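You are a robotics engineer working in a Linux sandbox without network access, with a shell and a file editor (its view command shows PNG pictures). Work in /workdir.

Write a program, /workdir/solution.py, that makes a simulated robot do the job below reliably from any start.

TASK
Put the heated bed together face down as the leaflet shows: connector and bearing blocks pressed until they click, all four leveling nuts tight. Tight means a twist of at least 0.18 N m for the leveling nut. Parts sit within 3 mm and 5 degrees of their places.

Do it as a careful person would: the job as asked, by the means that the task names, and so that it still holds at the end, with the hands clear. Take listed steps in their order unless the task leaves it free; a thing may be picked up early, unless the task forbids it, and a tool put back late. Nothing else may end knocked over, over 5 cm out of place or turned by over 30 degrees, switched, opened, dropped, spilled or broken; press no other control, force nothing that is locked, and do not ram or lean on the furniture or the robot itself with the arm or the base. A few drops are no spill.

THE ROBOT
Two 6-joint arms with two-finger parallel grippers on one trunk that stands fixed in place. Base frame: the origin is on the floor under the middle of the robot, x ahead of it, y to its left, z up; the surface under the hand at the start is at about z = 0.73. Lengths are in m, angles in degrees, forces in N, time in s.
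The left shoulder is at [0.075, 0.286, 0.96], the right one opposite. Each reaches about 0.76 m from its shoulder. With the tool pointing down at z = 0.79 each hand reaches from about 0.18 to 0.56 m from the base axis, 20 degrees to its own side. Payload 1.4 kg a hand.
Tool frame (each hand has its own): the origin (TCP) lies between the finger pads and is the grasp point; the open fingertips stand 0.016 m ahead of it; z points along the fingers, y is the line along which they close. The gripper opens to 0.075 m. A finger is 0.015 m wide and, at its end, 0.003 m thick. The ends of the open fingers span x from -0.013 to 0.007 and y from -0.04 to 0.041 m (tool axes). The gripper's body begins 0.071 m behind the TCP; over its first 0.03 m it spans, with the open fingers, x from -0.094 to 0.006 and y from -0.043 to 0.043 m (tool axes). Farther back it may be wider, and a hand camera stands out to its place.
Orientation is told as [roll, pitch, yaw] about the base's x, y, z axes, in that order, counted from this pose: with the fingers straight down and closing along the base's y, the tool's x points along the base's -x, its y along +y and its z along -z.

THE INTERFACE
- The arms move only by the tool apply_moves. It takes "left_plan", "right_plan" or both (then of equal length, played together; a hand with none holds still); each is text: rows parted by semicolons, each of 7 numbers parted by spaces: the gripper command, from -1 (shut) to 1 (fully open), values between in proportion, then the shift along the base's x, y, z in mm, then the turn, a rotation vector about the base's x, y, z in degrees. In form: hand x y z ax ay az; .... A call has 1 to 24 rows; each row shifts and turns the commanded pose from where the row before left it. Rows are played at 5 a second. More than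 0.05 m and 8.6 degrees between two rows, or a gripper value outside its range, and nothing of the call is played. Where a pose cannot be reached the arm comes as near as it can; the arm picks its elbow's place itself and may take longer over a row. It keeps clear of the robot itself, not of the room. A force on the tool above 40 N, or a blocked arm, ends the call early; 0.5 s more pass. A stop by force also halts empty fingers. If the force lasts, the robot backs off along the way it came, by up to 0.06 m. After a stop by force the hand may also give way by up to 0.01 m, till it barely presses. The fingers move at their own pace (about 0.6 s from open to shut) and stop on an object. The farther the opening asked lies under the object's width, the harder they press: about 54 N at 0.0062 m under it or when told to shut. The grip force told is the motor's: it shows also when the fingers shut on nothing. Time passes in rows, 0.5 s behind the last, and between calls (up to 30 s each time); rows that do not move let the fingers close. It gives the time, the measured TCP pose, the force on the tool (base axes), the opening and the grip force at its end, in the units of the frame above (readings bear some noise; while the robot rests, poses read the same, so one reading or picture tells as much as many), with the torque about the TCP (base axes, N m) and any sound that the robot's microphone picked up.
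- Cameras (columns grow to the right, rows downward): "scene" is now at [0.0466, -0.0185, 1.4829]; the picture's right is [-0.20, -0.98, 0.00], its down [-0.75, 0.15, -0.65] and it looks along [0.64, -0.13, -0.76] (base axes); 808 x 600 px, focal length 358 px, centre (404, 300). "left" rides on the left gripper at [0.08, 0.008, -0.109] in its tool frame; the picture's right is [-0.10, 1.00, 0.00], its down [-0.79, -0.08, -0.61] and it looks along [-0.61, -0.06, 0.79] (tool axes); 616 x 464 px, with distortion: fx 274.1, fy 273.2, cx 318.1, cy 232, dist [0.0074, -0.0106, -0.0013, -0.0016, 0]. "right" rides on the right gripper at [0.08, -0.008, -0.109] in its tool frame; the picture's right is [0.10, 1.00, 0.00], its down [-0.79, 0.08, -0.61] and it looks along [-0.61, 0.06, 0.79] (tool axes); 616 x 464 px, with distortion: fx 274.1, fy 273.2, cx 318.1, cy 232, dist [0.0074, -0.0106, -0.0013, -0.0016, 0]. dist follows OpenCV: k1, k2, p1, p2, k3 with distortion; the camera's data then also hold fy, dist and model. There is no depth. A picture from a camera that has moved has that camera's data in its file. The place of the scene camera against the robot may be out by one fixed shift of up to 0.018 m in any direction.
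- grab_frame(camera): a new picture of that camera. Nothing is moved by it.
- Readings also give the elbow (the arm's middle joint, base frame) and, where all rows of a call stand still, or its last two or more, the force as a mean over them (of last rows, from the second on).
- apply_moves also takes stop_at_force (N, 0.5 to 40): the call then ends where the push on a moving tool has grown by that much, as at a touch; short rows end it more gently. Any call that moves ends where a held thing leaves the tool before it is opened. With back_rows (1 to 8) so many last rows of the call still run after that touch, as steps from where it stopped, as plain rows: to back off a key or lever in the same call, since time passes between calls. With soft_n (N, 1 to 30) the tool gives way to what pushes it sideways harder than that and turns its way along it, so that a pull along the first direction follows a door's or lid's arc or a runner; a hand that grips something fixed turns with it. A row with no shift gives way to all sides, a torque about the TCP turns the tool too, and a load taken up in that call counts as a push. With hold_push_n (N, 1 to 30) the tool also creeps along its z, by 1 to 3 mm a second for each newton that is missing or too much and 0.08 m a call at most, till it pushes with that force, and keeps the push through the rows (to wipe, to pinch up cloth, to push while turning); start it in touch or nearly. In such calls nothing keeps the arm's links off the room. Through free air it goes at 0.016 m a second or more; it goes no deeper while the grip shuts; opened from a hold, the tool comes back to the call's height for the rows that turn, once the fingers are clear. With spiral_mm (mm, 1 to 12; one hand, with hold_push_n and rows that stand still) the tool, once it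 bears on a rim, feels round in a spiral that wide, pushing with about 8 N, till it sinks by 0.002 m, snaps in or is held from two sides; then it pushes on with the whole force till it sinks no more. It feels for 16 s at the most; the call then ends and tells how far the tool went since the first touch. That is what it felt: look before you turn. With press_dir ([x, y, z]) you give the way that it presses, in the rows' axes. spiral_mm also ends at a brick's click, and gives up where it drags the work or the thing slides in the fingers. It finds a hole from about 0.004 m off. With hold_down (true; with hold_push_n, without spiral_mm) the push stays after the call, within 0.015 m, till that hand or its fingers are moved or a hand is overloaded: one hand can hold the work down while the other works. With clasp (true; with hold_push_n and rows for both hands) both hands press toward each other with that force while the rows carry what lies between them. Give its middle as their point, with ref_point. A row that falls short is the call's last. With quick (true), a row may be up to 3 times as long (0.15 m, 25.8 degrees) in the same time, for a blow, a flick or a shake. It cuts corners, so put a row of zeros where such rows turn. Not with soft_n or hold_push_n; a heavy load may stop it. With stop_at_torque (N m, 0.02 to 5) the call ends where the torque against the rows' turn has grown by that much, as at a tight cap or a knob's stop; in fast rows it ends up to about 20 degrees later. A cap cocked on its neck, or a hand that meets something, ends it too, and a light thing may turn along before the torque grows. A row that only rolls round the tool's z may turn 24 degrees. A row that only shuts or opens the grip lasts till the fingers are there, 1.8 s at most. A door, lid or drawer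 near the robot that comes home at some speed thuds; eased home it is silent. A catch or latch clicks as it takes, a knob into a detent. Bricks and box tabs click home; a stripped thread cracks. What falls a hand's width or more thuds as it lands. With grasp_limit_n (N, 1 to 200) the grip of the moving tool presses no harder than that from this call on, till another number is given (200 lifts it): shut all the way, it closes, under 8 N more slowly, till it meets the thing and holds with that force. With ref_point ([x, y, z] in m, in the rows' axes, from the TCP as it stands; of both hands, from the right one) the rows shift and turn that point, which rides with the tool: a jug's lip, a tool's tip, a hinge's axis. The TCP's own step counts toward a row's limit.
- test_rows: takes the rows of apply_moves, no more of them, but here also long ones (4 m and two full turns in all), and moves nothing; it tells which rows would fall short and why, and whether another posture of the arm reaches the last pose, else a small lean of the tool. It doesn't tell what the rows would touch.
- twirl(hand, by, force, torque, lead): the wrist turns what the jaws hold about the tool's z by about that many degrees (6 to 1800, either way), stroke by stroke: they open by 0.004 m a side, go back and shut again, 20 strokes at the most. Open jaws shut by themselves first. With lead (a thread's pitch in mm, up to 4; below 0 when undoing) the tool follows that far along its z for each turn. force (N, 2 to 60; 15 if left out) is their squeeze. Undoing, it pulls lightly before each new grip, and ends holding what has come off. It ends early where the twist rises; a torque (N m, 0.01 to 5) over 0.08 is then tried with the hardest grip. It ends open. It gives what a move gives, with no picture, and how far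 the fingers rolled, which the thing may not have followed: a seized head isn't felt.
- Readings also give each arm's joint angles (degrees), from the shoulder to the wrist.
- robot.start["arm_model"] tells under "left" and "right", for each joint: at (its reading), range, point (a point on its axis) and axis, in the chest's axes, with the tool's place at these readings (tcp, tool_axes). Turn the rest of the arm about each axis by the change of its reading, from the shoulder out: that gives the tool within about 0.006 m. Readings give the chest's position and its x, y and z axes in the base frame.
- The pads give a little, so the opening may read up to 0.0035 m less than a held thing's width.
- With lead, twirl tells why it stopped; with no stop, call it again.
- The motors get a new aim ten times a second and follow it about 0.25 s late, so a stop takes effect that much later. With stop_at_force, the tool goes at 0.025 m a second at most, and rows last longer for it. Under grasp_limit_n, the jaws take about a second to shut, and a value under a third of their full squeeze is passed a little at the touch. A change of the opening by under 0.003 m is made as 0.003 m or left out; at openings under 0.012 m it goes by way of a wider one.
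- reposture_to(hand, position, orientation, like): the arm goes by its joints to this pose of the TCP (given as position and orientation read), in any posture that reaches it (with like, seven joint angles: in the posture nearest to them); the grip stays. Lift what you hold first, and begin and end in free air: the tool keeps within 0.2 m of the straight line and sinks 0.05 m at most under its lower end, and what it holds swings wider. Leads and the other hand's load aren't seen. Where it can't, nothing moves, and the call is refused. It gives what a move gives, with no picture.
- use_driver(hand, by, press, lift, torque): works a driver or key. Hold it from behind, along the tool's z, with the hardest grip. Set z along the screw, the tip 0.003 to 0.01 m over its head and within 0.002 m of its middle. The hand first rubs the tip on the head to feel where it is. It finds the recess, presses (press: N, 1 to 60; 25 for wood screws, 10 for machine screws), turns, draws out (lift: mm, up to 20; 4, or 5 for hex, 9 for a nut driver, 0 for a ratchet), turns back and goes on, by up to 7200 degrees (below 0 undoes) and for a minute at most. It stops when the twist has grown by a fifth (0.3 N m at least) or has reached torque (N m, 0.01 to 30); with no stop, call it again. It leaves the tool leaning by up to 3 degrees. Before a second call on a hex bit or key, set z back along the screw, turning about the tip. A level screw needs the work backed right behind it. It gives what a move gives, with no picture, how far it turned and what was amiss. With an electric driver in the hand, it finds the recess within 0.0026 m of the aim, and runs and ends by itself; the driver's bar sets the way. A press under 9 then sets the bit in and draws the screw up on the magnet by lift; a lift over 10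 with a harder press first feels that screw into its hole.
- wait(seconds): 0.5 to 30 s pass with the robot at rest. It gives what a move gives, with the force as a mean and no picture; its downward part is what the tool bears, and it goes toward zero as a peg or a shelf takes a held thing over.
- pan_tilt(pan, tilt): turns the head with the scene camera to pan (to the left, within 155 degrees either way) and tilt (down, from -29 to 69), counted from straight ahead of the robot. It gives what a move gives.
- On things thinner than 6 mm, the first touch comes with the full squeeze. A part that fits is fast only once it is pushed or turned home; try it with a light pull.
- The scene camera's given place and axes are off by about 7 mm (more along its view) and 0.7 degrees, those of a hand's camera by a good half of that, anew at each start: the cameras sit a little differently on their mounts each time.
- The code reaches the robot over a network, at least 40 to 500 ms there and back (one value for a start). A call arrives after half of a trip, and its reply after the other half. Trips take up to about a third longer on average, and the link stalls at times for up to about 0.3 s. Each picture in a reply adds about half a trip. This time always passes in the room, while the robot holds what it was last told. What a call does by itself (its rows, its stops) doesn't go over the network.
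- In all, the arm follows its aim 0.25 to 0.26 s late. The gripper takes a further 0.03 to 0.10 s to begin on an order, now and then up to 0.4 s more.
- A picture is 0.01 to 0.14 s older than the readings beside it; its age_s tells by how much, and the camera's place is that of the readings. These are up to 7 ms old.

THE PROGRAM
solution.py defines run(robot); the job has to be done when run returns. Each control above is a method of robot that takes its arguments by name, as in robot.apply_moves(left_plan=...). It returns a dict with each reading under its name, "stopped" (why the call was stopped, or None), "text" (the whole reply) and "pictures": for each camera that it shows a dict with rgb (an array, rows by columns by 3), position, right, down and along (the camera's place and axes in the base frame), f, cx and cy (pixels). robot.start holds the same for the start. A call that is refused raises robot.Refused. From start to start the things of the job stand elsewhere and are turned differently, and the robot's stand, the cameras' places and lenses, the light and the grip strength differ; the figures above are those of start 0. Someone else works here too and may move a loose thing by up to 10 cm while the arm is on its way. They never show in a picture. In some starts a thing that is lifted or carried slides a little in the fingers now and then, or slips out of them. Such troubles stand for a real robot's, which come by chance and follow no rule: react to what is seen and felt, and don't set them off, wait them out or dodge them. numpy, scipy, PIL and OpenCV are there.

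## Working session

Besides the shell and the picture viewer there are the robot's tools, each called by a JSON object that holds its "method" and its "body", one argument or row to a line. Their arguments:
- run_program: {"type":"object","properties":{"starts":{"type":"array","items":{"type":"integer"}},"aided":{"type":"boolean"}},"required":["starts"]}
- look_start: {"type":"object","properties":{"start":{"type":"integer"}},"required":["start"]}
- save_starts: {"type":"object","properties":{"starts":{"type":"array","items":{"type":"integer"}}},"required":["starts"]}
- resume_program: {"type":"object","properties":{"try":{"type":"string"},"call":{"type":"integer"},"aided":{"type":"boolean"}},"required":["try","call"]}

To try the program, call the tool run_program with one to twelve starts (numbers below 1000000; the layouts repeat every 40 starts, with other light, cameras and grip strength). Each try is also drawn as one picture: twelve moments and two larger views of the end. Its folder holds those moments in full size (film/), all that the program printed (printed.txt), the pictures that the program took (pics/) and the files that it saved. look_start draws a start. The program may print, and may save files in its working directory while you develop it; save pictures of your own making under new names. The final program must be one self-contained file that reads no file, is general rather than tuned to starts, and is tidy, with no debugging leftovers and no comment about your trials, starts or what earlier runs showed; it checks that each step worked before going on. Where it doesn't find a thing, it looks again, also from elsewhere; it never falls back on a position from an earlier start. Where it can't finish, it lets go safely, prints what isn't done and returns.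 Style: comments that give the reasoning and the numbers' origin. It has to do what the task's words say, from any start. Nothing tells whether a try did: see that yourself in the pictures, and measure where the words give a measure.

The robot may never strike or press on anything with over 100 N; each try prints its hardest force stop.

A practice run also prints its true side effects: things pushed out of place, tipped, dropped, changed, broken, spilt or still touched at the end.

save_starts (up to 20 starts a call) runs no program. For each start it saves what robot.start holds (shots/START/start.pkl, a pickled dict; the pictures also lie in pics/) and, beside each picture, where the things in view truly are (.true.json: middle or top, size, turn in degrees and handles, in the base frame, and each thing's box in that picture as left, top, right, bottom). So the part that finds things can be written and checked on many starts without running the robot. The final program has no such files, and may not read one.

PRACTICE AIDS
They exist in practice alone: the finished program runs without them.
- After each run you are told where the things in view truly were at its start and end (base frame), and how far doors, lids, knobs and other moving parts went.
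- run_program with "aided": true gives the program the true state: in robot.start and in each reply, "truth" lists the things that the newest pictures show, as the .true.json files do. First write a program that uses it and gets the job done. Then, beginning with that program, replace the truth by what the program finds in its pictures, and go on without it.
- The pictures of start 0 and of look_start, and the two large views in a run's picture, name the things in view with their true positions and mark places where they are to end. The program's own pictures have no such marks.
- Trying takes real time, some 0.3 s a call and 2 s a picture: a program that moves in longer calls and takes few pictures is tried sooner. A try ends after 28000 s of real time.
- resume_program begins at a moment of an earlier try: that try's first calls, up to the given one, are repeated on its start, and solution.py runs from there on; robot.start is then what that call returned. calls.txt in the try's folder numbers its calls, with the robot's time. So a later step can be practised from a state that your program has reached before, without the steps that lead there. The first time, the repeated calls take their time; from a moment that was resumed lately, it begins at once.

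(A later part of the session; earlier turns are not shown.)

```bash
cd /workdir; cat src/80_fitting.py src/85_nuts.py
```

```text
# ---------------------------------------------------------------------------
# Putting a part on. The holes are at most half a mm wider than their pegs, and
# cameras and pulses are good to about one; the pegs' round tips and a search
# make up the rest.
# ---------------------------------------------------------------------------

# Where to try, in steps along and across the camera's line of sight. A single picture tells least along it.
SEARCH = [(0, 0), (0, 0), (1, 0), (-1, 0), (0.5, 0.8), (0.5, -0.8), (-0.5, 0.8), (-0.5, -0.8), (2, 0), (-2, 0), (0, 0)]


def off_seat(hold, seat, **options):
    """Looks how far the part, which bears on the assembly, is from its seat."""
    hold.cell.gauge.loosen(0.4 * MM, rad(0.2))
    at = difference(hold.look(strained=True, at_plate=True, **options), hold.cell.plate @ seat)
    P('  at', sighted(hold, at), 'read', sighted(hold, difference(hold.pose, hold.cell.plate @ seat))[:3], hold.arm.reading('force'))  #D
    return at


def line_up(hold, entry, within):
    """Brings the part to where the shoulder alone lowers it to the entry, a pose on the plate, by turns looking
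    and pulsing. within: the allowed miss across (mm), in lean and in turn (degrees). Gives how high it hangs."""
    cell, arm, within = hold.cell, hold.arm, np.r_[within[0] * MM, rad(within[1:])]
    short = (cell.plate @ entry)[2, 3] + 5 * MM - hold.pose[2, 3]
    if short > 2 * MM:
        hold.lift(short)
    if arm.adrift:
        arm.anchor(arm.q)
    for left in range(3, -1, -1):
        hold.look(slid=left == 3, at_plate=True)
        if hold.view.on_plate is None and not left:
            raise Trouble("the bed plate is no longer where it was")
        target = cell.plate @ entry
        tool = hold.tool_for(target)
        if left == 3 and not hold.suits(tool, Terrain(cell.things())):
            raise Trouble(f"the {hold.kind.name} has shifted too far in the fingers")
        shoulder, gap = arm.levers(hold.point)[:, 1], difference(target, hold.pose)
        miss = shoulder * gap[2] / shoulder[2] - gap
        near = np.array([norm(miss[:2]), norm(miss[3:5]), abs(miss[5])]) < 1.3 * within
        if not left or (near.all() and -8 * MM < gap[2] < 0 and hold.view.on_plate is not None):
            P('  try', hold.arm.reply['time'], 'looks', 4 - left, 'miss', sighted(hold, miss), 'height', -gap[2] * 1e3)  #D
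            return -gap[2]
        if left > 1 and (not near[1] or norm(gap[:3]) > 25 * MM):
            # A glide strays by up to a centimetre, so it keeps well above the pegs.
            if -gap[2] < 10 * MM:
                hold.lift(gap[2] + 14 * MM)
            straight(arm, hold.tool_for(moved(target, shoulder * 14 * MM / shoulder[2])), 5 * MM)
        arm.aim(tool, hold.point, within, (1.5 * MM, 6 * MM), 7)


def start_on(hold, seat, entry, deep, pitch, within, twist=0):
    """Lowers the part here and there over its seat, and yields each time that it has gone on. All in mm and degrees.
    entry: how high over its seat it meets the peg. deep: how far it has sunk from there once it has found the way.
    pitch: the step of the search. within: as in line_up. twist: of the wobble."""
    arm, entry, deep = hold.arm, entry * MM, deep * MM
    along = hold.cell.plate[:3, :3].T @ unit((hold.pose - arm.camera())[:3, 3] * (1, 1, 0))
    for i, (ahead, aside) in enumerate(np.array(SEARCH) * pitch * MM):
        height = line_up(hold, shifted(seat, ahead * along + aside * np.cross(UP, along) + entry * UP), within)
        command = arm.lower(height + deep + 7 * MM, hold.point)  # presses with 3 to 5 N
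        for size in rad([1.2, 2.5]):
            if hold.pose[2, 3] > (hold.cell.plate @ seat)[2, 3] + entry - deep - 2 * MM:
                arm.wobble(command, size, rad(twist) + size / 2)
        at = off_seat(hold, seat)
        if norm(at[:2]) < 5 * MM and at[2] < entry - deep:
            hold.correct(at[:3], (0.8, 0.8, np.inf))
            yield
        elif norm(at[:2]) < 5 * MM and i == 0:
            hold.correct(at[:3] - entry * UP, (np.inf, np.inf, 1))
    raise Trouble(f"the {hold.kind.name} does not go on")


def slide_home(hold, seat):
    """Down the stud, 12 mm at a time, and at last 3 mm more than is left, which presses with about 2 N."""
    height = hold.part.pose[2, 3] - (hold.cell.plate @ seat)[2, 3]
    while height > 14 * MM:
        hold.lift(-12 * MM)
        height = min(off_seat(hold, seat, slid=True)[2], height - 6 * MM)
    hold.lift(-height - 3 * MM)


def press(arm, point):
    """Bears straight down at a point of the tool, harder and harder until there is a snap. True if there was one.
    Beyond some 30 N the robot takes the arm for blocked, and ends the push by itself."""
    start, heard, command = arm.q, len(arm.sounds), arm.q
    for force in range(8, 44, 7):
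        command = start + arm.strain(-force * UP, point)
        going = arm.play([start + arm.strain((3 - force) * UP, point), command, command])
        P('  press', force, going, arm.reading('force'), deg(arm.q - start), arm.sounds[heard:])  #D
        if not going or arm.sounds[heard:]:
            break
    if not arm.adrift:
        arm.play([arm.q + share * (command - arm.q) for share in (0.6, 0.3, 0)])
    return bool({"snap", "click"} & set(arm.sounds[heard:]))


# The studs' round tips end 31 mm over the plate and bear from about 29.5 mm; the relief's pin and the socket are
# 7 mm high, the carriage's pins 6 mm.

def fit_relief(hold, seat):
    """Onto the stud, then turned about that until the second hole meets its pin."""
    next(start_on(hold, seat, 29.5, 5, 1.6, (0.6, 2, 1.5)))
    next(start_on(hold, seat, 7, 3, 0, (3, 3, 1.2), 3))
    slide_home(hold, seat)


def fit_spacer(hold, seat):
    next(start_on(hold, seat, 29.5 - seat[2, 3] / MM, 5, 1.6, (0.6, 2, 30)))
    slide_home(hold, seat)


def fit_carriage(hold, seat):
    next(start_on(hold, seat, 12, 4, 1.2, (0.6, 1.5, 0.5)))
    slide_home(hold, seat)


def fit_block(hold, seat):
    hold.arm.set_opening(0, HARDEST)
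    for _ in start_on(hold, seat, 6, 2, 1, (0.5, 1.5, 1.5), 1):
        if press(hold.arm, hold.point):
            return
        off_seat(hold, seat, slid=True)


def fit_connector(hold, seat):
    """The plug (16 x 9) has 0.4 mm to spare in the socket and no chamfer, so set down flat it only rests on the rim.
    Tipped, one corner dips 1 mm into the opening from anywhere within 3 mm. That corner is drawn into the
    socket's, where the plug sinks; then it is set upright and pressed."""
    cell, arm, tries = hold.cell, hold.arm, []
    arm.set_opening(0, HARDEST)
    terrain = Terrain(cell.things())
    for corner in np.array([(x, y, 0) for x in (-1, 1) for y in (-1, 1)]):
        tipped = pose(rot(rad([-9 * corner[1], 6 * corner[0], 0])), (corner * (5.2, 1.7, 0) + 6 * UP) * MM)
        entry = seat @ tipped @ pose(p=-corner * (8, 4.5, 0) * MM)
        tool = hold.tool_for(cell.plate @ entry)
        if hold.suits(shifted(tool, -4 * MM * UP), terrain):
            tries.append((min(posture_costs(arm, tool[None])[0], 99), entry, seat[:3, :3] @ unit(corner)))
    for _, entry, towards in sorted(tries, key=lambda t: t[0])[:3] * 2:
        arm.lower(line_up(hold, entry, (0.9, 2, 1)) + 4 * MM, hold.point)
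        touching, start = off_seat(hold, seat)[2], arm.q
        for side, down in ((2.5, 2), (4.5, 2.5), (3.5, 7)):  # N; the plate begins to slide at about 5 N
            arm.wobble(start + arm.strain(side * cell.plate[:3, :3] @ towards - down * UP, hold.point), 0, rad(2))
            off_seat(hold, seat)  #D
        at = off_seat(hold, seat, slid=True)
        if at[2] < max(touching - 2 * MM, 4 * MM) and norm(at[:2]) < 4 * MM:
            upright = [moved(arm.tool() @ pose(p=hold.point), -t * at * (0, 0, 0, 1, 1, 0)) for t in eased(6)]
            down = arm.spring(-6 * UP, hold.point)
            arm.glide([arm.reach(T @ pose(p=-hold.point)) + down for T in upright])
            off_seat(hold, seat, slid=True)  #D
            if press(arm, hold.point):
                return
    raise Trouble("the connector does not go in")


def put_on(hold, seat, fit):
    """Carries the part to its seat on the plate, fits it and lets go. Gives its entry among the mounted."""
    cell = hold.cell
    pegs = max(seat[2, 3] + 7 * MM, 31 * MM * (hold.kind is not CONNECTOR))
    hold.travel(hold.tool_for(shifted(cell.plate @ seat, (pegs - seat[2, 3] + 17 * MM) * UP)))
    fit(hold, seat)
    part = Part(hold.kind, seat)
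    cell.mounted.append(part)
    hold.let_go()
    cell.gauge.loosen(1 * MM, rad(0.5))
    return part


def in_place(cell, part, views=()):
    """Whether a mounted part shows at its seat, within the 3 mm and 5 degrees of the task, in one of these
    pictures or else in one of two more."""
    views, kind = list(views), part.kind
    for i in range(len(views) + 2):
        if i == len(views):
            centre = apply(cell.plate, part.centre)
            views.append(cell.look_at(cell.nearer_arm(centre), centre, views))
        seat = cell.plate @ part.pose
        sight = Sight(views[i], kind, cell.assembly(but=part))
        T, score = refine([sight], seat, spread((0.5, 0.5, 2), (1.5, 1.5, 2)), reaches=(5, 4, 3, 2, 1.5))
        off = difference(T, seat)
        P('  in place?', kind.name, score, mmdeg(off), views[i].on_plate, truth_gap(cell, Part(kind, seat))); shot(views[i], kind, T, f'in {score:.2f}')  #D
        if score > FITS and norm(off[:3]) < 2.5 * MM and norm(off[3:6 if kind.period else 5]) < rad(4):
            return True
    return False


# ---------------------------------------------------------------------------
# The nuts: six turns of 0.8 mm, then tight. The tool's roll axis passes 44 mm
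# beside the fingertips, so a turn of the upright hand takes the whole arm along,
# whose friction drags the plate about. Tilted by 15 degrees, the wrist stays over
# the nut, and only its soft joints move.
# ---------------------------------------------------------------------------

NUT_WIDTH, STROKE_OPENING, THREAD_LENGTH = 38 * MM, 48 * MM, 5 * MM
TIGHT = 0.30  # N m over the wrist's own friction; the task asks 0.18, and the reading is good to about 0.05


def turn_about(arm, centre, angle, drop, **options):
    """Turns the tool about the vertical through the centre, lowering it at once by drop, as far as the arm
    reaches. Gives the angle that it tried, and whether it ran through."""
    start, way = arm.tool(), [arm.q]
    for t in eased(int(abs(angle) / rad(6.7)) + 1):
        q = arm.solve(shifted(turned(start, rot_z(angle * t), centre), -drop * min(1, 4 * t) * UP), -RESERVE)
        if q is None:
            break
        way.append(q)
    return arm.glide(way[1:] or way, **options)


def fit_nut(hold, seat):
    """Onto the stud's tip, and a first turn in the grip that carried it, so that it stays when that opens."""
    next(start_on(hold, seat, 8.5, 2.5, 1.6, (0.6, 1.5, 30)))
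    arm, centre = hold.arm, (hold.cell.plate @ seat)[:3, 3]
    turns = -rad(np.arange(0, 46, 5))
    rooms = Terrain(hold.cell.things()).room([turned(arm.tool(), rot_z(a), centre) for a in turns], NUT_WIDTH)
    turn_about(arm, centre, turns[max(np.cumprod(rooms > MM).sum() - 1, 0)], 3 * MM)


class Spanner:
    """A hand that works a mounted nut by strokes, each from the azimuth first down to last."""

    def __init__(self, cell, nut):
        self.cell, self.nut, self.terrain = cell, nut, Terrain(cell.things())
        best = (np.inf,)
        for arm, tilt in itertools.product(cell.arms.values(), rad([12, 17, 22, 27, 33])):
            azimuths = bearing(arm, self.seat) + rad(np.arange(-150, 151, 5))
            tools = np.array([self.tool(azimuth, tilt, 0) for azimuth in azimuths])
            room = self.terrain.room(tools, STROKE_OPENING)
            costs = np.where(room > 1.5 * MM, posture_costs(arm, tools) + 2 * np.exp(-room / (3 * MM)), np.inf)
            for last, n in itertools.product(range(len(costs)), range(6, 38, 2)):
                if last + n < len(costs):
                    cost = costs[last:last + n + 1].max() + 60 / n + ((tilt - rad(16)) / rad(12)) ** 2
                    best = min(best, (cost, arm, tilt, azimuths[last + n], azimuths[last]), key=lambda b: b[0])
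        if not np.isfinite(best[0]):
            raise Trouble("no hand has room to turn the leveling nut")
        _, self.arm, self.tilt, self.first, self.last = best
        self.friction = []  # the twist that was read at the ends of free strokes
        P('  spanner', self.arm.side, best[0], 'tilt', deg(self.tilt), 'az', deg(self.first - bearing(self.arm, self.seat)), deg(self.last - bearing(self.arm, self.seat)))  #D

    @property
    def seat(self):
        return apply(self.cell.plate, self.nut.pose[:3, 3])

    def tool(self, azimuth, tilt=None, height=None):
        """The fingertips reach 3.5 mm past the middle of the nut's rim, and a little less far the more the hand is
        tilted, which keeps their corners off the carriage."""
        tilt, height = tilt or self.tilt, self.nut.raised if height is None else height
        R = tool_axes(azimuth, tilt)
        return pose(R, self.seat + (height + 7.7 * MM + max(tilt - rad(17), 0) * 8 * MM) * UP - 12.5 * MM * R[:, 2])

    def azimuth(self):
        ahead = heading(self.arm.tool() @ pose(POINTING_DOWN))
        middle = (self.first + self.last) / 2
        return middle + (ahead - middle + np.pi) % (2 * np.pi) - np.pi

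    def look(self):
        """Measures the plate, which a stroke may have pushed, and how high the nut still is."""
        cell, nut = self.cell, self.nut
        cell.gauge.loosen(1.5 * MM, rad(1.5))
        view = cell.look(self.arm, at_plate=True)
        seat = cell.plate @ nut.pose
        sight = Sight(view, NUT, cell.assembly(but=nut))
        T, score = refine([sight], shifted(seat, nut.raised * UP), spread((0.3, 0.3, 1), 0.5), reaches=(6, 4, 3, 2, 1.5))
        P('  nut', self.arm.reply['time'], score, view.on_plate, mmdeg(difference(T, seat)), 'gap', mmdeg(self.arm.gap(self.tool(self.azimuth()), TCP))[:3], truth_gap(cell, Part(NUT, seat))); shot(view, NUT, T, f'{score:.2f} {view.on_plate}')  #D
        if view.on_plate is None or score < 0.25:
            raise Trouble("the leveling nut or the plate is not where it should be")
        nut.raised = float(np.clip(T[2, 3] - seat[2, 3], 0, THREAD_LENGTH + MM))

    def approach(self, azimuth):
        self.cell.use(self.arm).set_opening(STROKE_OPENING, 12)
        hover_over(self.arm, self.terrain, self.tool(azimuth), STROKE_OPENING, 14 * MM)
        self.look()
        descend(self.arm, self.tool(azimuth), 4 * MM)

    def stroke(self):
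        """Goes back open, then turns the nut on in a light grip. False if it met resistance."""
        arm, start = self.arm, self.azimuth()
        shares = eased(int(abs(self.first - start) / rad(7)) + 1)
        arm.glide([arm.reach(self.tool(start + (self.first - start) * t)) for t in shares])
        self.look()
        arm.aim(self.tool(self.first), TCP, (2 * MM, rad(3), rad(15)), (-1 * MM, 1.5 * MM), 3)
        arm.set_opening(0)
        if not grips_it(arm, NUT_WIDTH):
            raise Trouble("the fingers did not get hold of the leveling nut")
        free = turn_about(arm, self.seat, self.last - self.azimuth(), 1.5 * MM, stop_at_torque=0.12)
        P('  stroke', free, deg(self.azimuth() - self.last), arm.reading('force'), arm.reading('wrist_torque'))  #D
        if free:
            self.friction.append(arm.reading("wrist_torque")[2])
        arm.set_opening(STROKE_OPENING)
        return free

    def tighten(self):
        """Turns on by 2 degrees at a time, bearing down with 10 N so that the plate does not turn along, until
        the twist is enough. False if the stroke ends first."""
        arm, friction = self.arm, np.clip(np.median(self.friction or [0.1]), 0.04, 0.12)
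        self.look()
        settle(arm, self.tool(self.azimuth()))
        arm.set_opening(0, FIRM)
        start, tight = arm.tool(), 0
        down = arm.strain(-10 * UP, apply(inverse(start), self.seat))
        for angle in np.arange(rad(6), min(self.azimuth() - self.last, rad(100)) + rad(25), rad(2)):
            q = arm.solve(turned(start, rot_z(-angle), self.seat), -RESERVE)
            if q is None or not arm.play([q + down] * 2) or not grips_it(arm, NUT_WIDTH):
                break
            P('  twist', deg(angle), deg(difference(arm.tool(), start)[5]), arm.reading('force'), arm.reading('wrist_torque'), friction)  #D
            tight += arm.reading("wrist_torque")[2] > friction + TIGHT
            if tight == 2:  # a single reading may be noise
                break
        arm.play([arm.q + down / 2, arm.q])
        arm.set_opening(STROKE_OPENING, 12)
        return tight == 2


def screw_down(cell, nut):
    spanner = Spanner(cell, nut)
    spanner.approach(spanner.first)
    turns = 0
    while turns < 12:  # twice what the thread takes
        turns += (spanner.first - spanner.last) / (2 * np.pi)
        if spanner.stroke():
            continue
        rise(spanner.arm, 20 * MM)
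        spanner.approach(spanner.first)
        if nut.raised < 2 * MM:
            nut.tight = spanner.tighten()
            if nut.tight:
                rise(spanner.arm, 35 * MM)
                cell.gauge.loosen(2 * MM, rad(2))
                return
    raise Trouble("the leveling nut does not get tight")
```

```bash
cd /workdir; cat src/88_near.py src/90_job.py; cat dev/full.py dev/skip.py; cat lg.sh res.sh
```

```text
# ---------------------------------------------------------------------------
# Bringing the plate near. Its studs have to be within 0.53 m of an arm's base for
# the hand to turn about them; if they are not, it is drawn closer on the board.
# ---------------------------------------------------------------------------

PLATE_CORNERS = np.array([(x, y, 0) for x in (-75, 75) for y in (-75, 75)]) * MM
WORK_POINTS = np.array([(x, y, 0) for x, y in (*STUDS, SOCKET)]) * MM


def awkwardness(T):
    """Grows as the studs get too far from the arms or too close to their stand, and as the plate leaves the
    middle, where either arm can bring parts."""
    points = apply(T, WORK_POINTS)
    far = np.min([np.linalg.norm((points - base)[:, :2], axis=1) for base in ARM_BASE.values()], axis=0)
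    return (np.logaddexp(0, (far - 0.515) / 0.008) + np.exp((0.33 - points[:, 0]) / 0.015)).sum() + 6 * abs(T[1, 3])


def swept(cell, goal):
    """The plate's poses on the way to the goal."""
    gap = difference(goal, cell.plate)
    return [moved(cell.plate, gap * t) for t in np.linspace(0, 1, int(norm(gap[:3]) / 0.03) + 3)[1:]]


def in_the_way(cell, goal):
    """The loose parts that the plate comes within 15 mm of; it swings a little as it is drawn."""
    places = [inverse(T) for T in swept(cell, goal)]
    outlines = [(part, apply(part.pose, part.kind.shape.corners)) for part in cell.loose]
    return [part for part, corners in outlines
            if any(np.abs(apply(T, corners)[:, :2]).max(1).min() < 90 * MM for T in places)]


def better_place(cell, stuck):
    """The best pose for the plate on the board, or None if it is not worth moving. stuck: parts that stay."""
    options, now = [], awkwardness(cell.plate)
    for turn, x, y in itertools.product(rad(np.arange(-45, 46, 7.5)), np.arange(-28, 29, 2), np.arange(-8, 9)):
        T = pose(rot_z(turn) @ cell.plate[:3, :3], np.r_[apply(cell.board, (0.01 * x, 0.01 * y, 0))[:2], PLATE_Z])
        if (np.abs(apply(inverse(cell.board) @ T, PLATE_CORNERS)[:, :2]) < BOARD_HALF + 8 * MM).all():
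            options.append((awkwardness(T) + 1 + 4 * norm(T[:3, 3] - cell.plate[:3, 3]) + abs(turn), T))
    best = (now, None)
    for cost, T in sorted(options, key=lambda option: option[0]):
        if cost < best[0]:
            parts = in_the_way(cell, T)
            if not any(part.kind is CARRIAGE or part in stuck for part in parts):
                best = min(best, (cost + 0.7 * len(parts), T), key=lambda b: b[0])
    P('better place', now, best[0], cell.plate[:3, 3] * 1e3, None if best[1] is None else mmdeg(difference(best[1], cell.plate)))  #D
    return best[1]


def drag_plate(cell, goal):
    """Takes the plate by a stud and draws it towards the goal, as far as one grip reaches. A stud in front is
    best, as the plate trails behind it; and its weight is borne best with the fingers closing towards its middle."""
    start, terrain, best = cell.plate, Terrain(cell.things()), (np.inf,)
    gap, axes = difference(goal, start), [tool_axes(*a) for a in itertools.product(rad(range(0, 360, 15)), rad(range(0, 40, 8)))]
    for stud in np.array([(x, y, 19) for x, y in STUDS]) * MM:
        grips = np.array([pose(R, stud - 6 * MM * R[:, 2]) for R in axes])
        outward = unit(stud * (1, 1, 0))
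        costs = 1.5 * np.abs(grips[:, :3, 0] @ outward) - 1.5 * unit(gap[:3]) @ start[:3, :3] @ outward
        costs = np.where(terrain.room(start @ grips, 35 * MM) > 4 * MM, costs, np.inf)
        for arm, share in itertools.product(cell.arms.values(), (1, 0.7, 0.4)):
            postures = [posture_costs(arm, moved(start, gap * share * t) @ grips) for t in (0, 0.5, 1)]
            total = costs + 0.5 * np.max(postures, axis=0) + 8 * (1 - share)
            best = min(best, (total.min(), arm, grips[total.argmin()], share), key=lambda b: b[0])
    if not np.isfinite(best[0]):
        raise Trouble("no hand reaches a stud of the bed plate")
    _, arm, grip, share = best
    P('drag', best[0], arm.side, share, grip[:3, 3] * 1e3, deg(angle_between(grip[:3, 2], -UP)))  #D
    cell.use(arm).set_opening(35 * MM, LIGHT)
    hover_over(arm, terrain, start @ grip, 35 * MM, 30 * MM)
    if cell.look(arm, at_plate=True).on_plate is None:
        raise Trouble("the bed plate is no longer where it was")
    start = cell.plate
    descend(arm, start @ grip, terrain.room([start @ grip], 35 * MM)[0])
    arm.set_opening(0)
    arm.set_opening(0, HARDEST)
    if arm.opening > 2 * MM:
        gap = gap * share + np.r_[9 * MM * unit(gap[:3]), 0, 0, 0]  # by so much the arm yields to the plate's drag
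        n = int(max(norm(gap[:3]) / (5 * MM), abs(gap[5]) / rad(2))) + 2
        way = [shifted(moved(start, gap * t), 3 * MM * (t < 1) * UP) @ grip for t in eased(n)]
        arm.glide([arm.reach(T) for T in way])
        T = arm.tool() @ inverse(grip)
        cell.gauge.plate = pose(rot_z(heading(T)), (*T[:2, 3], PLATE_Z))
    P('  dragged', arm.opening * 1e3, arm.reading('force'), mmdeg(difference(cell.plate, goal)))  #D
    arm.set_opening(35 * MM)
    rise(arm, 35 * MM)
    cell.gauge.loosen(8 * MM, rad(6))
    cell.check_plate()


def bring_near(cell):
    stuck = []
    for _ in range(12):
        goal = better_place(cell, stuck)
        if goal is None:
            return
        parts = in_the_way(cell, goal)
        if not parts:
            drag_plate(cell, goal)
        for part in parts:
            try:
                carry = next_carry(cell, part, reserved=[(PLATE, T) for T in swept(cell, goal)])
            except Trouble:
                stuck.append(part)
                break
            P('===== aside', part.kind.name, carry.cost, carry.arm.side, carry.goal[:3, 3] * 1e3)  #D
            set_down(take(cell, part, carry), carry.goal)


# ---------------------------------------------------------------------------
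# The job, in the leaflet's order.
# ---------------------------------------------------------------------------

class Step:
    """One part and its seat on the plate (mm). lowest: how far below or above that the hand has to have room."""

    def __init__(self, kind, place, fit, lowest=0):
        self.kind, self.seat, self.fit, self.lowest = kind, pose(p=np.array(place) * MM), fit, lowest * MM

    def part(self, cell):
        return next((p for p in cell.mounted if p.kind is self.kind and norm(p.pose[:3, 3] - self.seat[:3, 3]) < MM), None)

    def done(self, cell):
        return self.part(cell) is not None and (self.kind is not NUT or self.part(cell).tight)


STEPS = [Step(RELIEF, (*STUDS[0], 0), fit_relief),
         Step(CONNECTOR, (*SOCKET, 0), fit_connector, -2),
         Step(SHORT_SPACER, (*STUDS[0], 5), fit_spacer),
         *(Step(TALL_SPACER, (*stud, 0), fit_spacer) for stud in STUDS[1:]),
         Step(CARRIAGE, (0, 0, 18), fit_carriage),
         *(Step(BLOCK, (x, 0, 22), fit_block, -2) for x in (-22, 22)),
         *(Step(NUT, (*stud, 22), fit_nut, 3) for stud in STUDS)]
SNAPPING = (CONNECTOR, BLOCK)


def choose_carry(cell, step):
    """Of the loose parts of this kind the nearest that can go straight to the seat, else the cheapest."""
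    seat, options = cell.plate @ step.seat, []
    goals = twins(step.kind, shifted(seat, step.lowest * UP))
    parts = sorted((p for p in cell.loose if p.kind is step.kind), key=lambda p: norm(p.centre - seat[:3, 3]))
    for part in parts:
        with contextlib.suppress(Trouble):
            options.append((part, next_carry(cell, part, goals)))
            if options[-1][1].final:
                return options[-1]
    if options:
        return min(options, key=lambda option: option[1].cost)
    if not parts:
        raise Trouble(f"no {step.kind.name} is to be found")
    # A neighbour may be in the fingers' way.
    for other in sorted(cell.loose, key=lambda p: norm(p.centre - parts[0].centre))[1:3]:
        with contextlib.suppress(Trouble):
            around = [(PLATE, pose(p=parts[0].centre))]
            return other, next_carry(cell, other, reserved=around)
    raise Trouble(f"no grip brings the {step.kind.name} to its place")


def mount(cell, step):
    for _ in range(6):
        part, carry = choose_carry(cell, step)
        P('=====', carry.arm.reply['time'], part.kind.name, 'final' * carry.final, 'cost', carry.cost, carry.arm.side, 'from', part.centre * 1e3, deg(angle_between(part.pose[:3, 2], UP)), 'to', carry.goal[:3, 3] * 1e3, deg(angle_between(carry.goal[:3, 2], UP)), 'tilts', *[deg(angle_between((T @ carry.tool)[:3, 2], -UP)) for T in (carry.start, carry.goal)], carry.tool[:3, 3] * 1e3, carry.width * 1e3, deg(carry.arm.joints(carry.goal @ carry.tool)).round())  #D
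        planned_on = cell.plate
        hold = take(cell, part, carry)
        if carry.final:
            seat = shifted(inverse(planned_on) @ carry.goal, -step.lowest * UP)
            return put_on(hold, seat, step.fit)
        set_down(hold, carry.goal)
    raise Trouble(f"the {step.kind.name} cannot be got into a grip that suits its place")


def do(cell, step):
    part = step.part(cell)
    if part is None:
        part = mount(cell, step)
        if step.kind is NUT:
            part.raised = THREAD_LENGTH
        elif not in_place(cell, part, [cell.look(cell.working, at_plate=True)]) and step.kind not in SNAPPING:
            cell.mounted.remove(part)
            raise Trouble(f"the {step.kind.name} did not stay in its place")
    if step.kind is NUT:
        screw_down(cell, part)


def free_hand(cell):
    """Gets the working hand clear. What it holds goes back to where it was taken from."""
    arm, hold = cell.working, cell.hold
    if arm is None:
        return
    if hold and grips_it(arm, hold.carry.width):
        rise(arm, 40 * MM)
        set_down(hold, hold.carry.start)
    cell.hold = None
    if arm.grip < -0.9:
        arm.set_opening(arm.opening + 12 * MM)
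    rise(arm, 40 * MM)


def take_stock(cell):
    """After a mishap nothing is taken for granted: plate, mounted parts and loose parts are all looked at."""
    free_hand(cell)
    cell.check_plate()
    covered = any(part.kind is CARRIAGE for part in cell.mounted)
    for part in list(cell.mounted):
        held_fast = part.kind in SNAPPING or (part.kind is NUT and part.raised < THREAD_LENGTH / 2)
        if not held_fast and (not covered or part.kind in (CARRIAGE, NUT)):
            if not in_place(cell, Part(part.kind, shifted(part.pose, part.raised * UP))):
                cell.mounted.remove(part)
    survey(cell)


def assemble(cell):
    """Does whichever step comes first of those not done. A step may fail six times before the job is given up."""
    failures, fresh = collections.Counter(), False
    while True:
        step = next((step for step in STEPS if not step.done(cell)), None)
        try:
            if cell.board is None:
                cell.calibrate()
                survey(cell)
            elif not fresh:
                take_stock(cell)
            fresh = True
            if not cell.mounted:
                bring_near(cell)
            step = next((step for step in STEPS if not step.done(cell)), None)
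            if step is None:
                return
            checkpoint(cell, f'{STEPS.index(step):02d}')  #D
            do(cell, step)
        except (Trouble, cell.robot.Refused) as trouble:
            P('TROUBLE', trouble, cell.working and cell.working.reply['time'], where(trouble))  #D
            failures[step] += 1
            if failures[step] > 6:
                raise Trouble(str(trouble)) from trouble
            if cell.working:
                cell.mishaps.append((cell.working, cell.working.tool()))
            fresh = False


def run(robot):
    cell = Cell(robot)
    try:
        assemble(cell)
    except Trouble as trouble:
        print(f"Stopped, because {trouble}.")
        with contextlib.suppress(Trouble, robot.Refused):
            free_hand(cell)
    for arm in cell.arms.values():
        with contextlib.suppress(Trouble, robot.Refused):
            park(arm)
    left = collections.Counter(step.kind.name for step in STEPS if not step.done(cell))
    print("Not done: " + ", ".join(f"{n} x {name}" for name, n in left.items()) if left else "The heated bed is together.")
_run=run
class Enough(BaseException): pass
_checkpoint=checkpoint
SEEN=[0]
def checkpoint(cell,name):
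    _checkpoint(cell,name); SEEN[0]+=1
    if int(name)>=globals().get('UNTIL',99) or cell.robot.time>globals().get('LIMIT',5000): raise Enough
def run(robot):
    try: _run(counted(robot))
    except Enough: print('enough')
    P('END',ROBOT[0].calls,ROBOT[0].time,'cpu',time.process_time())
_do=do; FAILS=collections.Counter(); SKIP=set(); _done=Step.done
Step.done=lambda s,c: STEPS.index(s) in SKIP or _done(s,c)
def do(cell,step):
    i=STEPS.index(step)
    try: _do(cell,step)
    except Exception as t:
        FAILS[i]+=1
        if not isinstance(t,Trouble): P('CRASH',traceback.format_exc())
        if (i==1 and 'not go in' in str(t)) or FAILS[i]>=(3 if i<9 else 2):
            if i in (0,6): raise Enough
            SKIP.add(i); P('SKIP',i)
        raise Trouble(f'{t} @ {where(t)}')
#!/bin/bash
grep -v "^   look\|^spots\|^examine\|^  take\|^  shut" /workdir/runs/$1/log.txt | cut -c1-${2:-200}
#!/bin/bash
# res.sh 025_start8/c01_201.pkl UNTIL LIMIT
echo "FROM='$1'; UNTIL=${2:-99}; LIMIT=${3:-5000}" > /workdir/dev/opt.py; cd /workdir; python3 build.py tools full res opt
```

```bash
cd /workdir; sed -n 140,260p runs/027_start21/log.txt | cut -c1-230
```

```text
   depth fix 0.88 [ 0.7 -0.3 -0.4]
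   look 0.54 86  moved [0. 0. 0. 0. 0. 0.] #358 TRUE-mine [0.  1.3 0.4] tilt 4 yaw -0
   look 0.53 85  moved [0. 0. 0. 0. 0. 0.] #362 TRUE-mine [-0.3  1.4  0.8] tilt 4 yaw 0
   look 0.55 85  moved [0. 0. 0. 0. 0. 0.] #364 TRUE-mine [0.5 1.5 0.9] tilt 3 yaw 0
  try 573.1 looks 3 miss [-0.  -0.4  0.   0.4 -0.3 -0.3] height 3.6
   look 0.57 85 S moved [0. 0. 0. 0. 0. 0.] #367 TRUE-mine [0.9 1.1 0.5] tilt 3 yaw 0
  at [-0.4 -1.  20.5  0.5 -0.  -0.5] read [-0.5 -0.3 20.4] [-0.1, 0.1, 0.6]
   depth fix 0.33 [ 0.3 -0.1 -0.2]
   look 0.63 77 S moved [0. 0. 0. 0. 0. 0.] #369 TRUE-mine [1.  1.8 0.9] tilt 3 yaw 0
  at [ 0.8 -1.3 12.1  0.4 -0.4 -0.4] read [ 0.5 -0.4 11.5] [1.0, -0.7, 0.5]
  in place? tall spacer 0.9 [ 0.5 -0.1  0.7 -1.4 -2.1  0. ] 85 #373 TRUE-mine [1.1 0.3 1. ] tilt 0 yaw 0
SAVED c06_373 call 373 cpu 31.76
===== 585.6 carriage final cost 1.37 left from [562.9 263.2 754.6] 0.16 to [435.4  10.5 766. ] 0.0 tilts 12.1 12.0 [-1.9  0.  11.8] 44.0 [-38.  55.  69.  53. -10. -55.]
  take carriage 0.68 [-0.9  4.   0.5 -0.3 -0.2  0.4] 0 open 72.0 room 13.67 gap [ -2.9   4.4 -21.1  -0.4   0.3   0.1] #377 TRUE-mine [-1.3 -2.8  0.9] tilt 0 yaw 0
  take carriage 0.45 [ 0.2 -3.2  0.3 -0.7  0.2 -0.2] 0 open 72.0 room 13.67 gap [-0.3 -3.1 -0.6 -2.3  0.6 -0.4] #382 TRUE-mine [-1.6  0.3  0.6] tilt 0 yaw 0
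  shut 43.5 44.0 33.6
   look 0.69 0  moved [ 0.7 -0.4  0.4 -0.1  1.4 -0.2] #387 TRUE-mine [-1.1  1.1  0.2] tilt 0 yaw 1
   look 0.75 74  moved [0. 0. 0. 0. 0. 0.] #390 TRUE-mine [ 0.7 -0.7  0.8] tilt 0 yaw 0
   look 0.8 92  moved [0. 0. 0. 0. 0. 0.] #394 TRUE-mine [ 0.5 -0.   0.6] tilt 2 yaw 1
   look 0.81 88  moved [0. 0. 0. 0. 0. 0.] #396 TRUE-mine [ 0.6 -0.5  0.7] tilt 1 yaw 0
  try 617.4 looks 3 miss [-0.1 -0.2  0.   0.8  0.2 -0.1] height 2.3
   look 0.78 92 S moved [0. 0. 0. 0. 0. 0.] #398 TRUE-mine [ 0.6 -0.2  0.6] tilt 1 yaw 0
  at [-1.1 -0.8  1.4  0.2  0.7 -0.1] read [-1.3 -1.3  0.8] [-0.1, 1.1, 0.9]
   depth fix 1.0 [-0.1 -0.7 -0.7]
  in place? carriage 0.88 [-0.1  0.4 -0.2 -0.1  0.4 -0.2] 176 #402 TRUE-mine [0. 1. 1.] tilt 0 yaw 0
SAVED c07_402 call 402 cpu 34.71
===== 223.4 bearing block final cost 1.05 right from [ 528.6 -113.2  753.2] 0.32 to [430.8 -11.1 768. ] 0.0 tilts 17.81 18.0 [-0.  -2.8 22.6] 26.0 [ 40.  48.  81.  41. -13. -46.]
  take bearing block 0.54 [-1.1  0.6  0.2 -0.9  0.3 -0.8] 66 open 54.0 room 13.43 gap [  0.3  -0.3 -20.1  -0.8   0.2  -1.1] #406 TRUE-mine [0.9 1.1 0.6] tilt 0 yaw 1
  take bearing block 0.51 [ 0.6 -0.4  0.   0.4  0.2  1.1] 56 open 54.0 room 13.43 gap [ 1.7  0.8  1.4 -0.1 -0.4  1.3] #409 TRUE-mine [0.5 0.7 0.6] tilt 0 yaw 0
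  shut 25.4 26.0 33.4
   look 0.63 59  moved [-0.2 -0.5 -0.1 -0.8  1.2 -1.2] #416 TRUE-mine [0.7 0.9 1.1] tilt 0 yaw 1
   look 0.69 193  moved [0. 0. 0. 0. 0. 0.] #420 TRUE-mine [0.5 1.1 1.1] tilt 2 yaw 2
   look 0.64 147  moved [0. 0. 0. 0. 0. 0.] #426 TRUE-mine [0.7 0.8 0.5] tilt 3 yaw 2
   look 0.64 150  moved [0. 0. 0. 0. 0. 0.] #428 TRUE-mine [1.2 0.5 0.5] tilt 3 yaw 1
   look 0.65 147  moved [0. 0. 0. 0. 0. 0.] #430 TRUE-mine [1.4 1.4 0.4] tilt 3 yaw 2
  try 664.3 looks 4 miss [ 0.2 -0.5  0.  -0.1 -0.3 -0.6] height 4.08
   look 0.62 153 S moved [0. 0. 0. 0. 0. 0.] #434 TRUE-mine [1.3 0.8 0.6] tilt 2 yaw 2
  at [ 0.4 -0.   6.9 -0.5 -0.2 -1.2] read [ 0.7 -0.5  6. ] [-2.0, -0.5, 5.3]
   depth fix 0.7 [ 0.6 -0.  -0.4]
   look 0.67 149  moved [0. 0. 0. 0. 0. 0.] #436 TRUE-mine [0.4 0.8 1.4] tilt 2 yaw 2
   look 0.67 154  moved [0. 0. 0. 0. 0. 0.] #440 TRUE-mine [0.9 1.2 1. ] tilt 2 yaw 2
   look 0.67 162  moved [0. 0. 0. 0. 0. 0.] #442 TRUE-mine [0.7 1.2 1.2] tilt 2 yaw 1
   look 0.68 148  moved [0. 0. 0. 0. 0. 0.] #444 TRUE-mine [0.7 1.4 1.1] tilt 2 yaw 2
  try 683.6 looks 4 miss [ 0.6 -0.7  0.  -0.8  0.3 -0.5] height 4.38
   look 0.64 153 S moved [0. 0. 0. 0. 0. 0.] #448 TRUE-mine [0.1 1.3 1.2] tilt 1 yaw 2
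  at [ 0.5 -0.6  6.3 -1.1  0.5 -1. ] read [ 0.6 -0.8  5.5] [-1.7, -0.8, 4.5]
   look 0.69 153  moved [0. 0. 0. 0. 0. 0.] #450 TRUE-mine [-0.7  0.7  1.4] tilt 1 yaw 2
   look 0.68 157  moved [0. 0. 0. 0. 0. 0.] #455 TRUE-mine [-0.5  1.   1. ] tilt 1 yaw 2
   look 0.67 160  moved [0. 0. 0. 0. 0. 0.] #459 TRUE-mine [-0.6  1.   1. ] tilt 2 yaw 2
   look 0.68 156  moved [0. 0. 0. 0. 0. 0.] #461 TRUE-mine [-0.6  0.9  1.1] tilt 1 yaw 2
  try 706.3 looks 4 miss [-0.5  0.5  0.  -0.9  1.1 -0.6] height 5.41
   look 0.64 144 S moved [0. 0. 0. 0. 0. 0.] #465 TRUE-mine [-0.2  1.   0.3] tilt 0 yaw 2
  at [ 0.5  0.5  6.2 -1.4  1.3 -1.3] read [0.4 0.4 5.3] [-2.7, -0.4, 4.1]
   look 0.68 156  moved [0. 0. 0. 0. 0. 0.] #467 TRUE-mine [-0.3  1.2  1.2] tilt 0 yaw 2
   look 0.63 156  moved [0. 0. 0. 0. 0. 0.] #475 TRUE-mine [-0.3  1.6  1. ] tilt 2 yaw 1
  try 726.6 looks 2 miss [-0.6 -0.2  0.  -0.   0.4 -0.5] height 1.51
   look 0.62 145 S moved [0. 0. 0. 0. 0. 0.] #479 TRUE-mine [-0.6  1.1  0.6] tilt 1 yaw 2
  at [-1.9 -0.3  5.9 -0.3  0.7 -1.3] read [-2.2 -0.7  5. ] [-1.7, -1.3, 4.4]
   look 0.65 153  moved [0. 0. 0. 0. 0. 0.] #481 TRUE-mine [-0.   0.5  0.9] tilt 1 yaw 2
   look 0.65 154  moved [0. 0. 0. 0. 0. 0.] #484 TRUE-mine [0.  0.7 0.8] tilt 2 yaw 2
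  try 740.7 looks 2 miss [ 0.4 -0.1  0.  -0.3  0.4 -1.2] height 5.65
   look 0.62 150 S moved [0. 0. 0. 0. 0. 0.] #488 TRUE-mine [-0.1  1.2  1.4] tilt 1 yaw 2
  at [ 0.6  0.6  6.1 -0.6  0.6 -1.8] read [0.5 0.5 5.2] [-2.0, -2.4, 5.1]
   look 0.65 159  moved [0. 0. 0. 0. 0. 0.] #490 TRUE-mine [-0.6  1.   0.7] tilt 1 yaw 2
   look 0.65 162  moved [0. 0. 0. 0. 0. 0.] #494 TRUE-mine [0.2 0.7 1. ] tilt 1 yaw 2
   look 0.64 152  moved [0. 0. 0. 0. 0. 0.] #496 TRUE-mine [0.2 1.5 0.9] tilt 1 yaw 2
  try 757.9 looks 3 miss [ 0.4 -0.2  0.  -1.5  1.1  0.1] height 4.57
   look 0.61 151 S moved [0. 0. 0. 0. 0. 0.] #500 TRUE-mine [-0.5  1.1  0.7] tilt 0 yaw 2
  at [ 0.9 -0.6  5.8 -1.7  1.4 -0.6] read [ 1.  -1.   4.7] [-2.2, -2.3, 5.7]
   look 0.65 164  moved [0. 0. 0. 0. 0. 0.] #502 TRUE-mine [-0.   1.   1.8] tilt 1 yaw 1
   look 0.63 157  moved [0. 0. 0. 0. 0. 0.] #508 TRUE-mine [0.1 1.5 0.9] tilt 2 yaw 2
   look 0.62 157  moved [0. 0. 0. 0. 0. 0.] #510 TRUE-mine [-0.6  1.5  0.9] tilt 2 yaw 2
  try 777.4 looks 3 miss [-0.1 -0.1  0.   0.   0.4 -0.1] height 2.6
TEXT #512 783.0 apply_moves ['heard: snap']
   look 0.61 145 S moved [0. 0. 0. 0. 0. 0.] #513 TRUE-mine [0.3 1.3 1.6] tilt 1 yaw 2
  at [-0.8 -0.6 -0.1 -0.6  0.8 -1.2] read [-1.1 -0.9 -0.7] [-2.2, -1.1, 2.1]
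   depth fix 0.65 [ 0.5 -0.  -0.4]
  press 8 True [1.0, -0.1, 8.6] [ 0.1  0.1  0.1  0.1  0.1 -0. ] []
  press 15 True [-0.4, -0.9, 17.9] [-0.   0.3  0.   0.3  0.1 -0. ] []
  press 22 True [-1.0, -1.0, 23.7] [-0.   0.3  0.4  0.4  0.1  0. ] []
  press 29 True [0.9, 0.5, 29.6] [-0.   0.9  0.5  0.4  0.1  0.1] []
TEXT #518 789.6 apply_moves ['stopped in row 3 (right hand): the arm was blocked; the commanded pose is now the measured one']
  press 36 False [-0.1, -0.4, 7.4] [ 0.   0.2 -0.1  0.1  0.  -0. ] []
   look 0.61 132 S moved [-0.3  0.1  0.2 -0.2  1.3  0.2] #519 TRUE-mine [-0.6  1.   1.8] tilt 0 yaw 2
  at [-0.2 -0.2 -1.3 -0.4  2.2 -0.9] read [-1.4 -1.2 -2.4] [-0.1, -0.4, 7.4]
   look 0.68 105  moved [0. 0. 0. 0. 0. 0.] #522 TRUE-mine [-1.4  0.9  2.6] tilt 0 yaw 2
   look 0.67 70  moved [0. 0. 0. 0. 0. 0.] #529 TRUE-mine [-0.5  0.1  1.2] tilt 0 yaw 0
   look 0.66 72  moved [0. 0. 0. 0. 0. 0.] #539 TRUE-mine [-0.7  0.   1.8] tilt 3 yaw 1
   look 0.66 64  moved [0. 0. 0. 0. 0. 0.] #544 TRUE-mine [-0.3 -0.1  2. ] tilt 3 yaw 1
  try 818.1 looks 4 miss [-0.3 -0.2  0.   0.2  0.3 -0.9] height 4.55
   look 0.6 135 S moved [0. 0. 0. 0. 0. 0.] #546 TRUE-mine [-1.6 -0.7  4.8] tilt 2 yaw 1
  at [ 0.5 -0.5 -1.3 -0.3  1.9 -1.2] read [-0.9 -1.3  0.8] [-0.7, -1.2, 2.0]
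   depth fix -0.43 [-0.4  0.   0.3]
  press 8 True [2.2, 0.1, 9.5] [-0.1  0.1  0.1  0.   0.2  0. ] []
  press 15 True [1.3, 1.4, 15.9] [ 0.   0.4  0.1 -0.1  0.2  0. ] []
  press 22 True [1.8, 1.0, 22.7] [0.  0.5 0.5 0.1 0.1 0. ] []
  press 29 True [1.0, 1.5, 28.7] [0.  1.4 0.2 0.5 0.  0.1] []
TEXT #551 827.0 apply_moves ['stopped in row 3 (right hand): the arm was blocked; the commanded pose is now the measured one']
  press 36 False [-0.8, 1.3, 7.5] [ 0.   0.6 -0.3  0.1 -0.1 -0. ] []
   look 0.62 140 S moved [-0.3 -0.   0.2 -0.3  1.3  0.1] #552 TRUE-mine [-0.4 -1.1  0.8] tilt 0 yaw 1
  at [-0.7 -0.2 -0.3 -0.5  1.8 -0.9] read [-1.5 -1.8 -1.9] [-0.8, 1.3, 7.5]
   look 0.64 130  moved [0. 0. 0. 0. 0. 0.] #555 TRUE-mine [-0.5 -0.2  1.9] tilt 0 yaw 1
   look 0.65 70  moved [0. 0. 0. 0. 0. 0.] #563 TRUE-mine [-0.3  0.2  1.8] tilt 1 yaw 0
   look 0.63 67  moved [0. 0. 0. 0. 0. 0.] #571 TRUE-mine [-1.3  0.4  1.1] tilt 1 yaw 0
   look 0.64 74  moved [0. 0. 0. 0. 0. 0.] #579 TRUE-mine [-1.3  0.1  1.6] tilt 1 yaw 0
  try 857.3 looks 4 miss [-2.2 -0.7  0.  -0.   1.2 -0.4] height 1.89
   look 0.63 147 S moved [0. 0. 0. 0. 0. 0.] #581 TRUE-mine [-0.9 -0.6  2.1] tilt 1 yaw 1
  at [-0.2 -0.6 -0.5 -0.4  2.1 -0.6] read [-0.6 -1.  -0.3] [-0.3, -0.2, 1.5]
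   depth fix 0.18 [ 0.2 -0.  -0.1]
  press 8 True [1.3, -0.4, 8.4] [ 0.   0.1  0.1  0.1  0.1 -0. ] []
  press 15 True [0.2, 0.6, 16.5] [-0.   0.3  0.1  0.2  0.2 -0. ] []
  press 22 True [-0.9, 1.8, 23.1] [-0.   0.5  0.1  0.7  0.1 -0. ] []
  press 29 True [0.6, 0.7, 30.0] [0.  1.2 0.2 0.7 0.1 0.1] []
TEXT #586 866.0 apply_moves ['stopped in row 3 (right hand): the arm was blocked; the commanded pose is now the measured one']
  press 36 False [-0.3, 0.5, 6.6] [-0.   0.4 -0.3  0.3  0.  -0. ] []
   look 0.6 155 S moved [0. 0. 0. 0. 0. 0.] #587 TRUE-mine [ 0.2 -1.   1.1] tilt 0 yaw 1
  at [-0.2 -0.3 -0.6 -0.6  1.4 -0.7] read [-1.1 -1.4 -2.5] [-0.3, 0.5, 6.6]
   look 0.63 135  moved [0. 0. 0. 0. 0. 0.] #590 TRUE-mine [-0.7  0.8  2.1] tilt 0 yaw 1
   look 0.63 61  moved [0. 0. 0. 0. 0. 0.] #598 TRUE-mine [-0.4  0.   1.5] tilt 1 yaw 1
   look 0.64 61  moved [0. 0. 0. 0. 0. 0.] #606 TRUE-mine [-0.6 -0.8  1.7] tilt 1 yaw 1
   look 0.65 75  moved [0. 0. 0. 0. 0. 0.] #614 TRUE-mine [-0.8 -0.3  2.1] tilt 1 yaw 2
```

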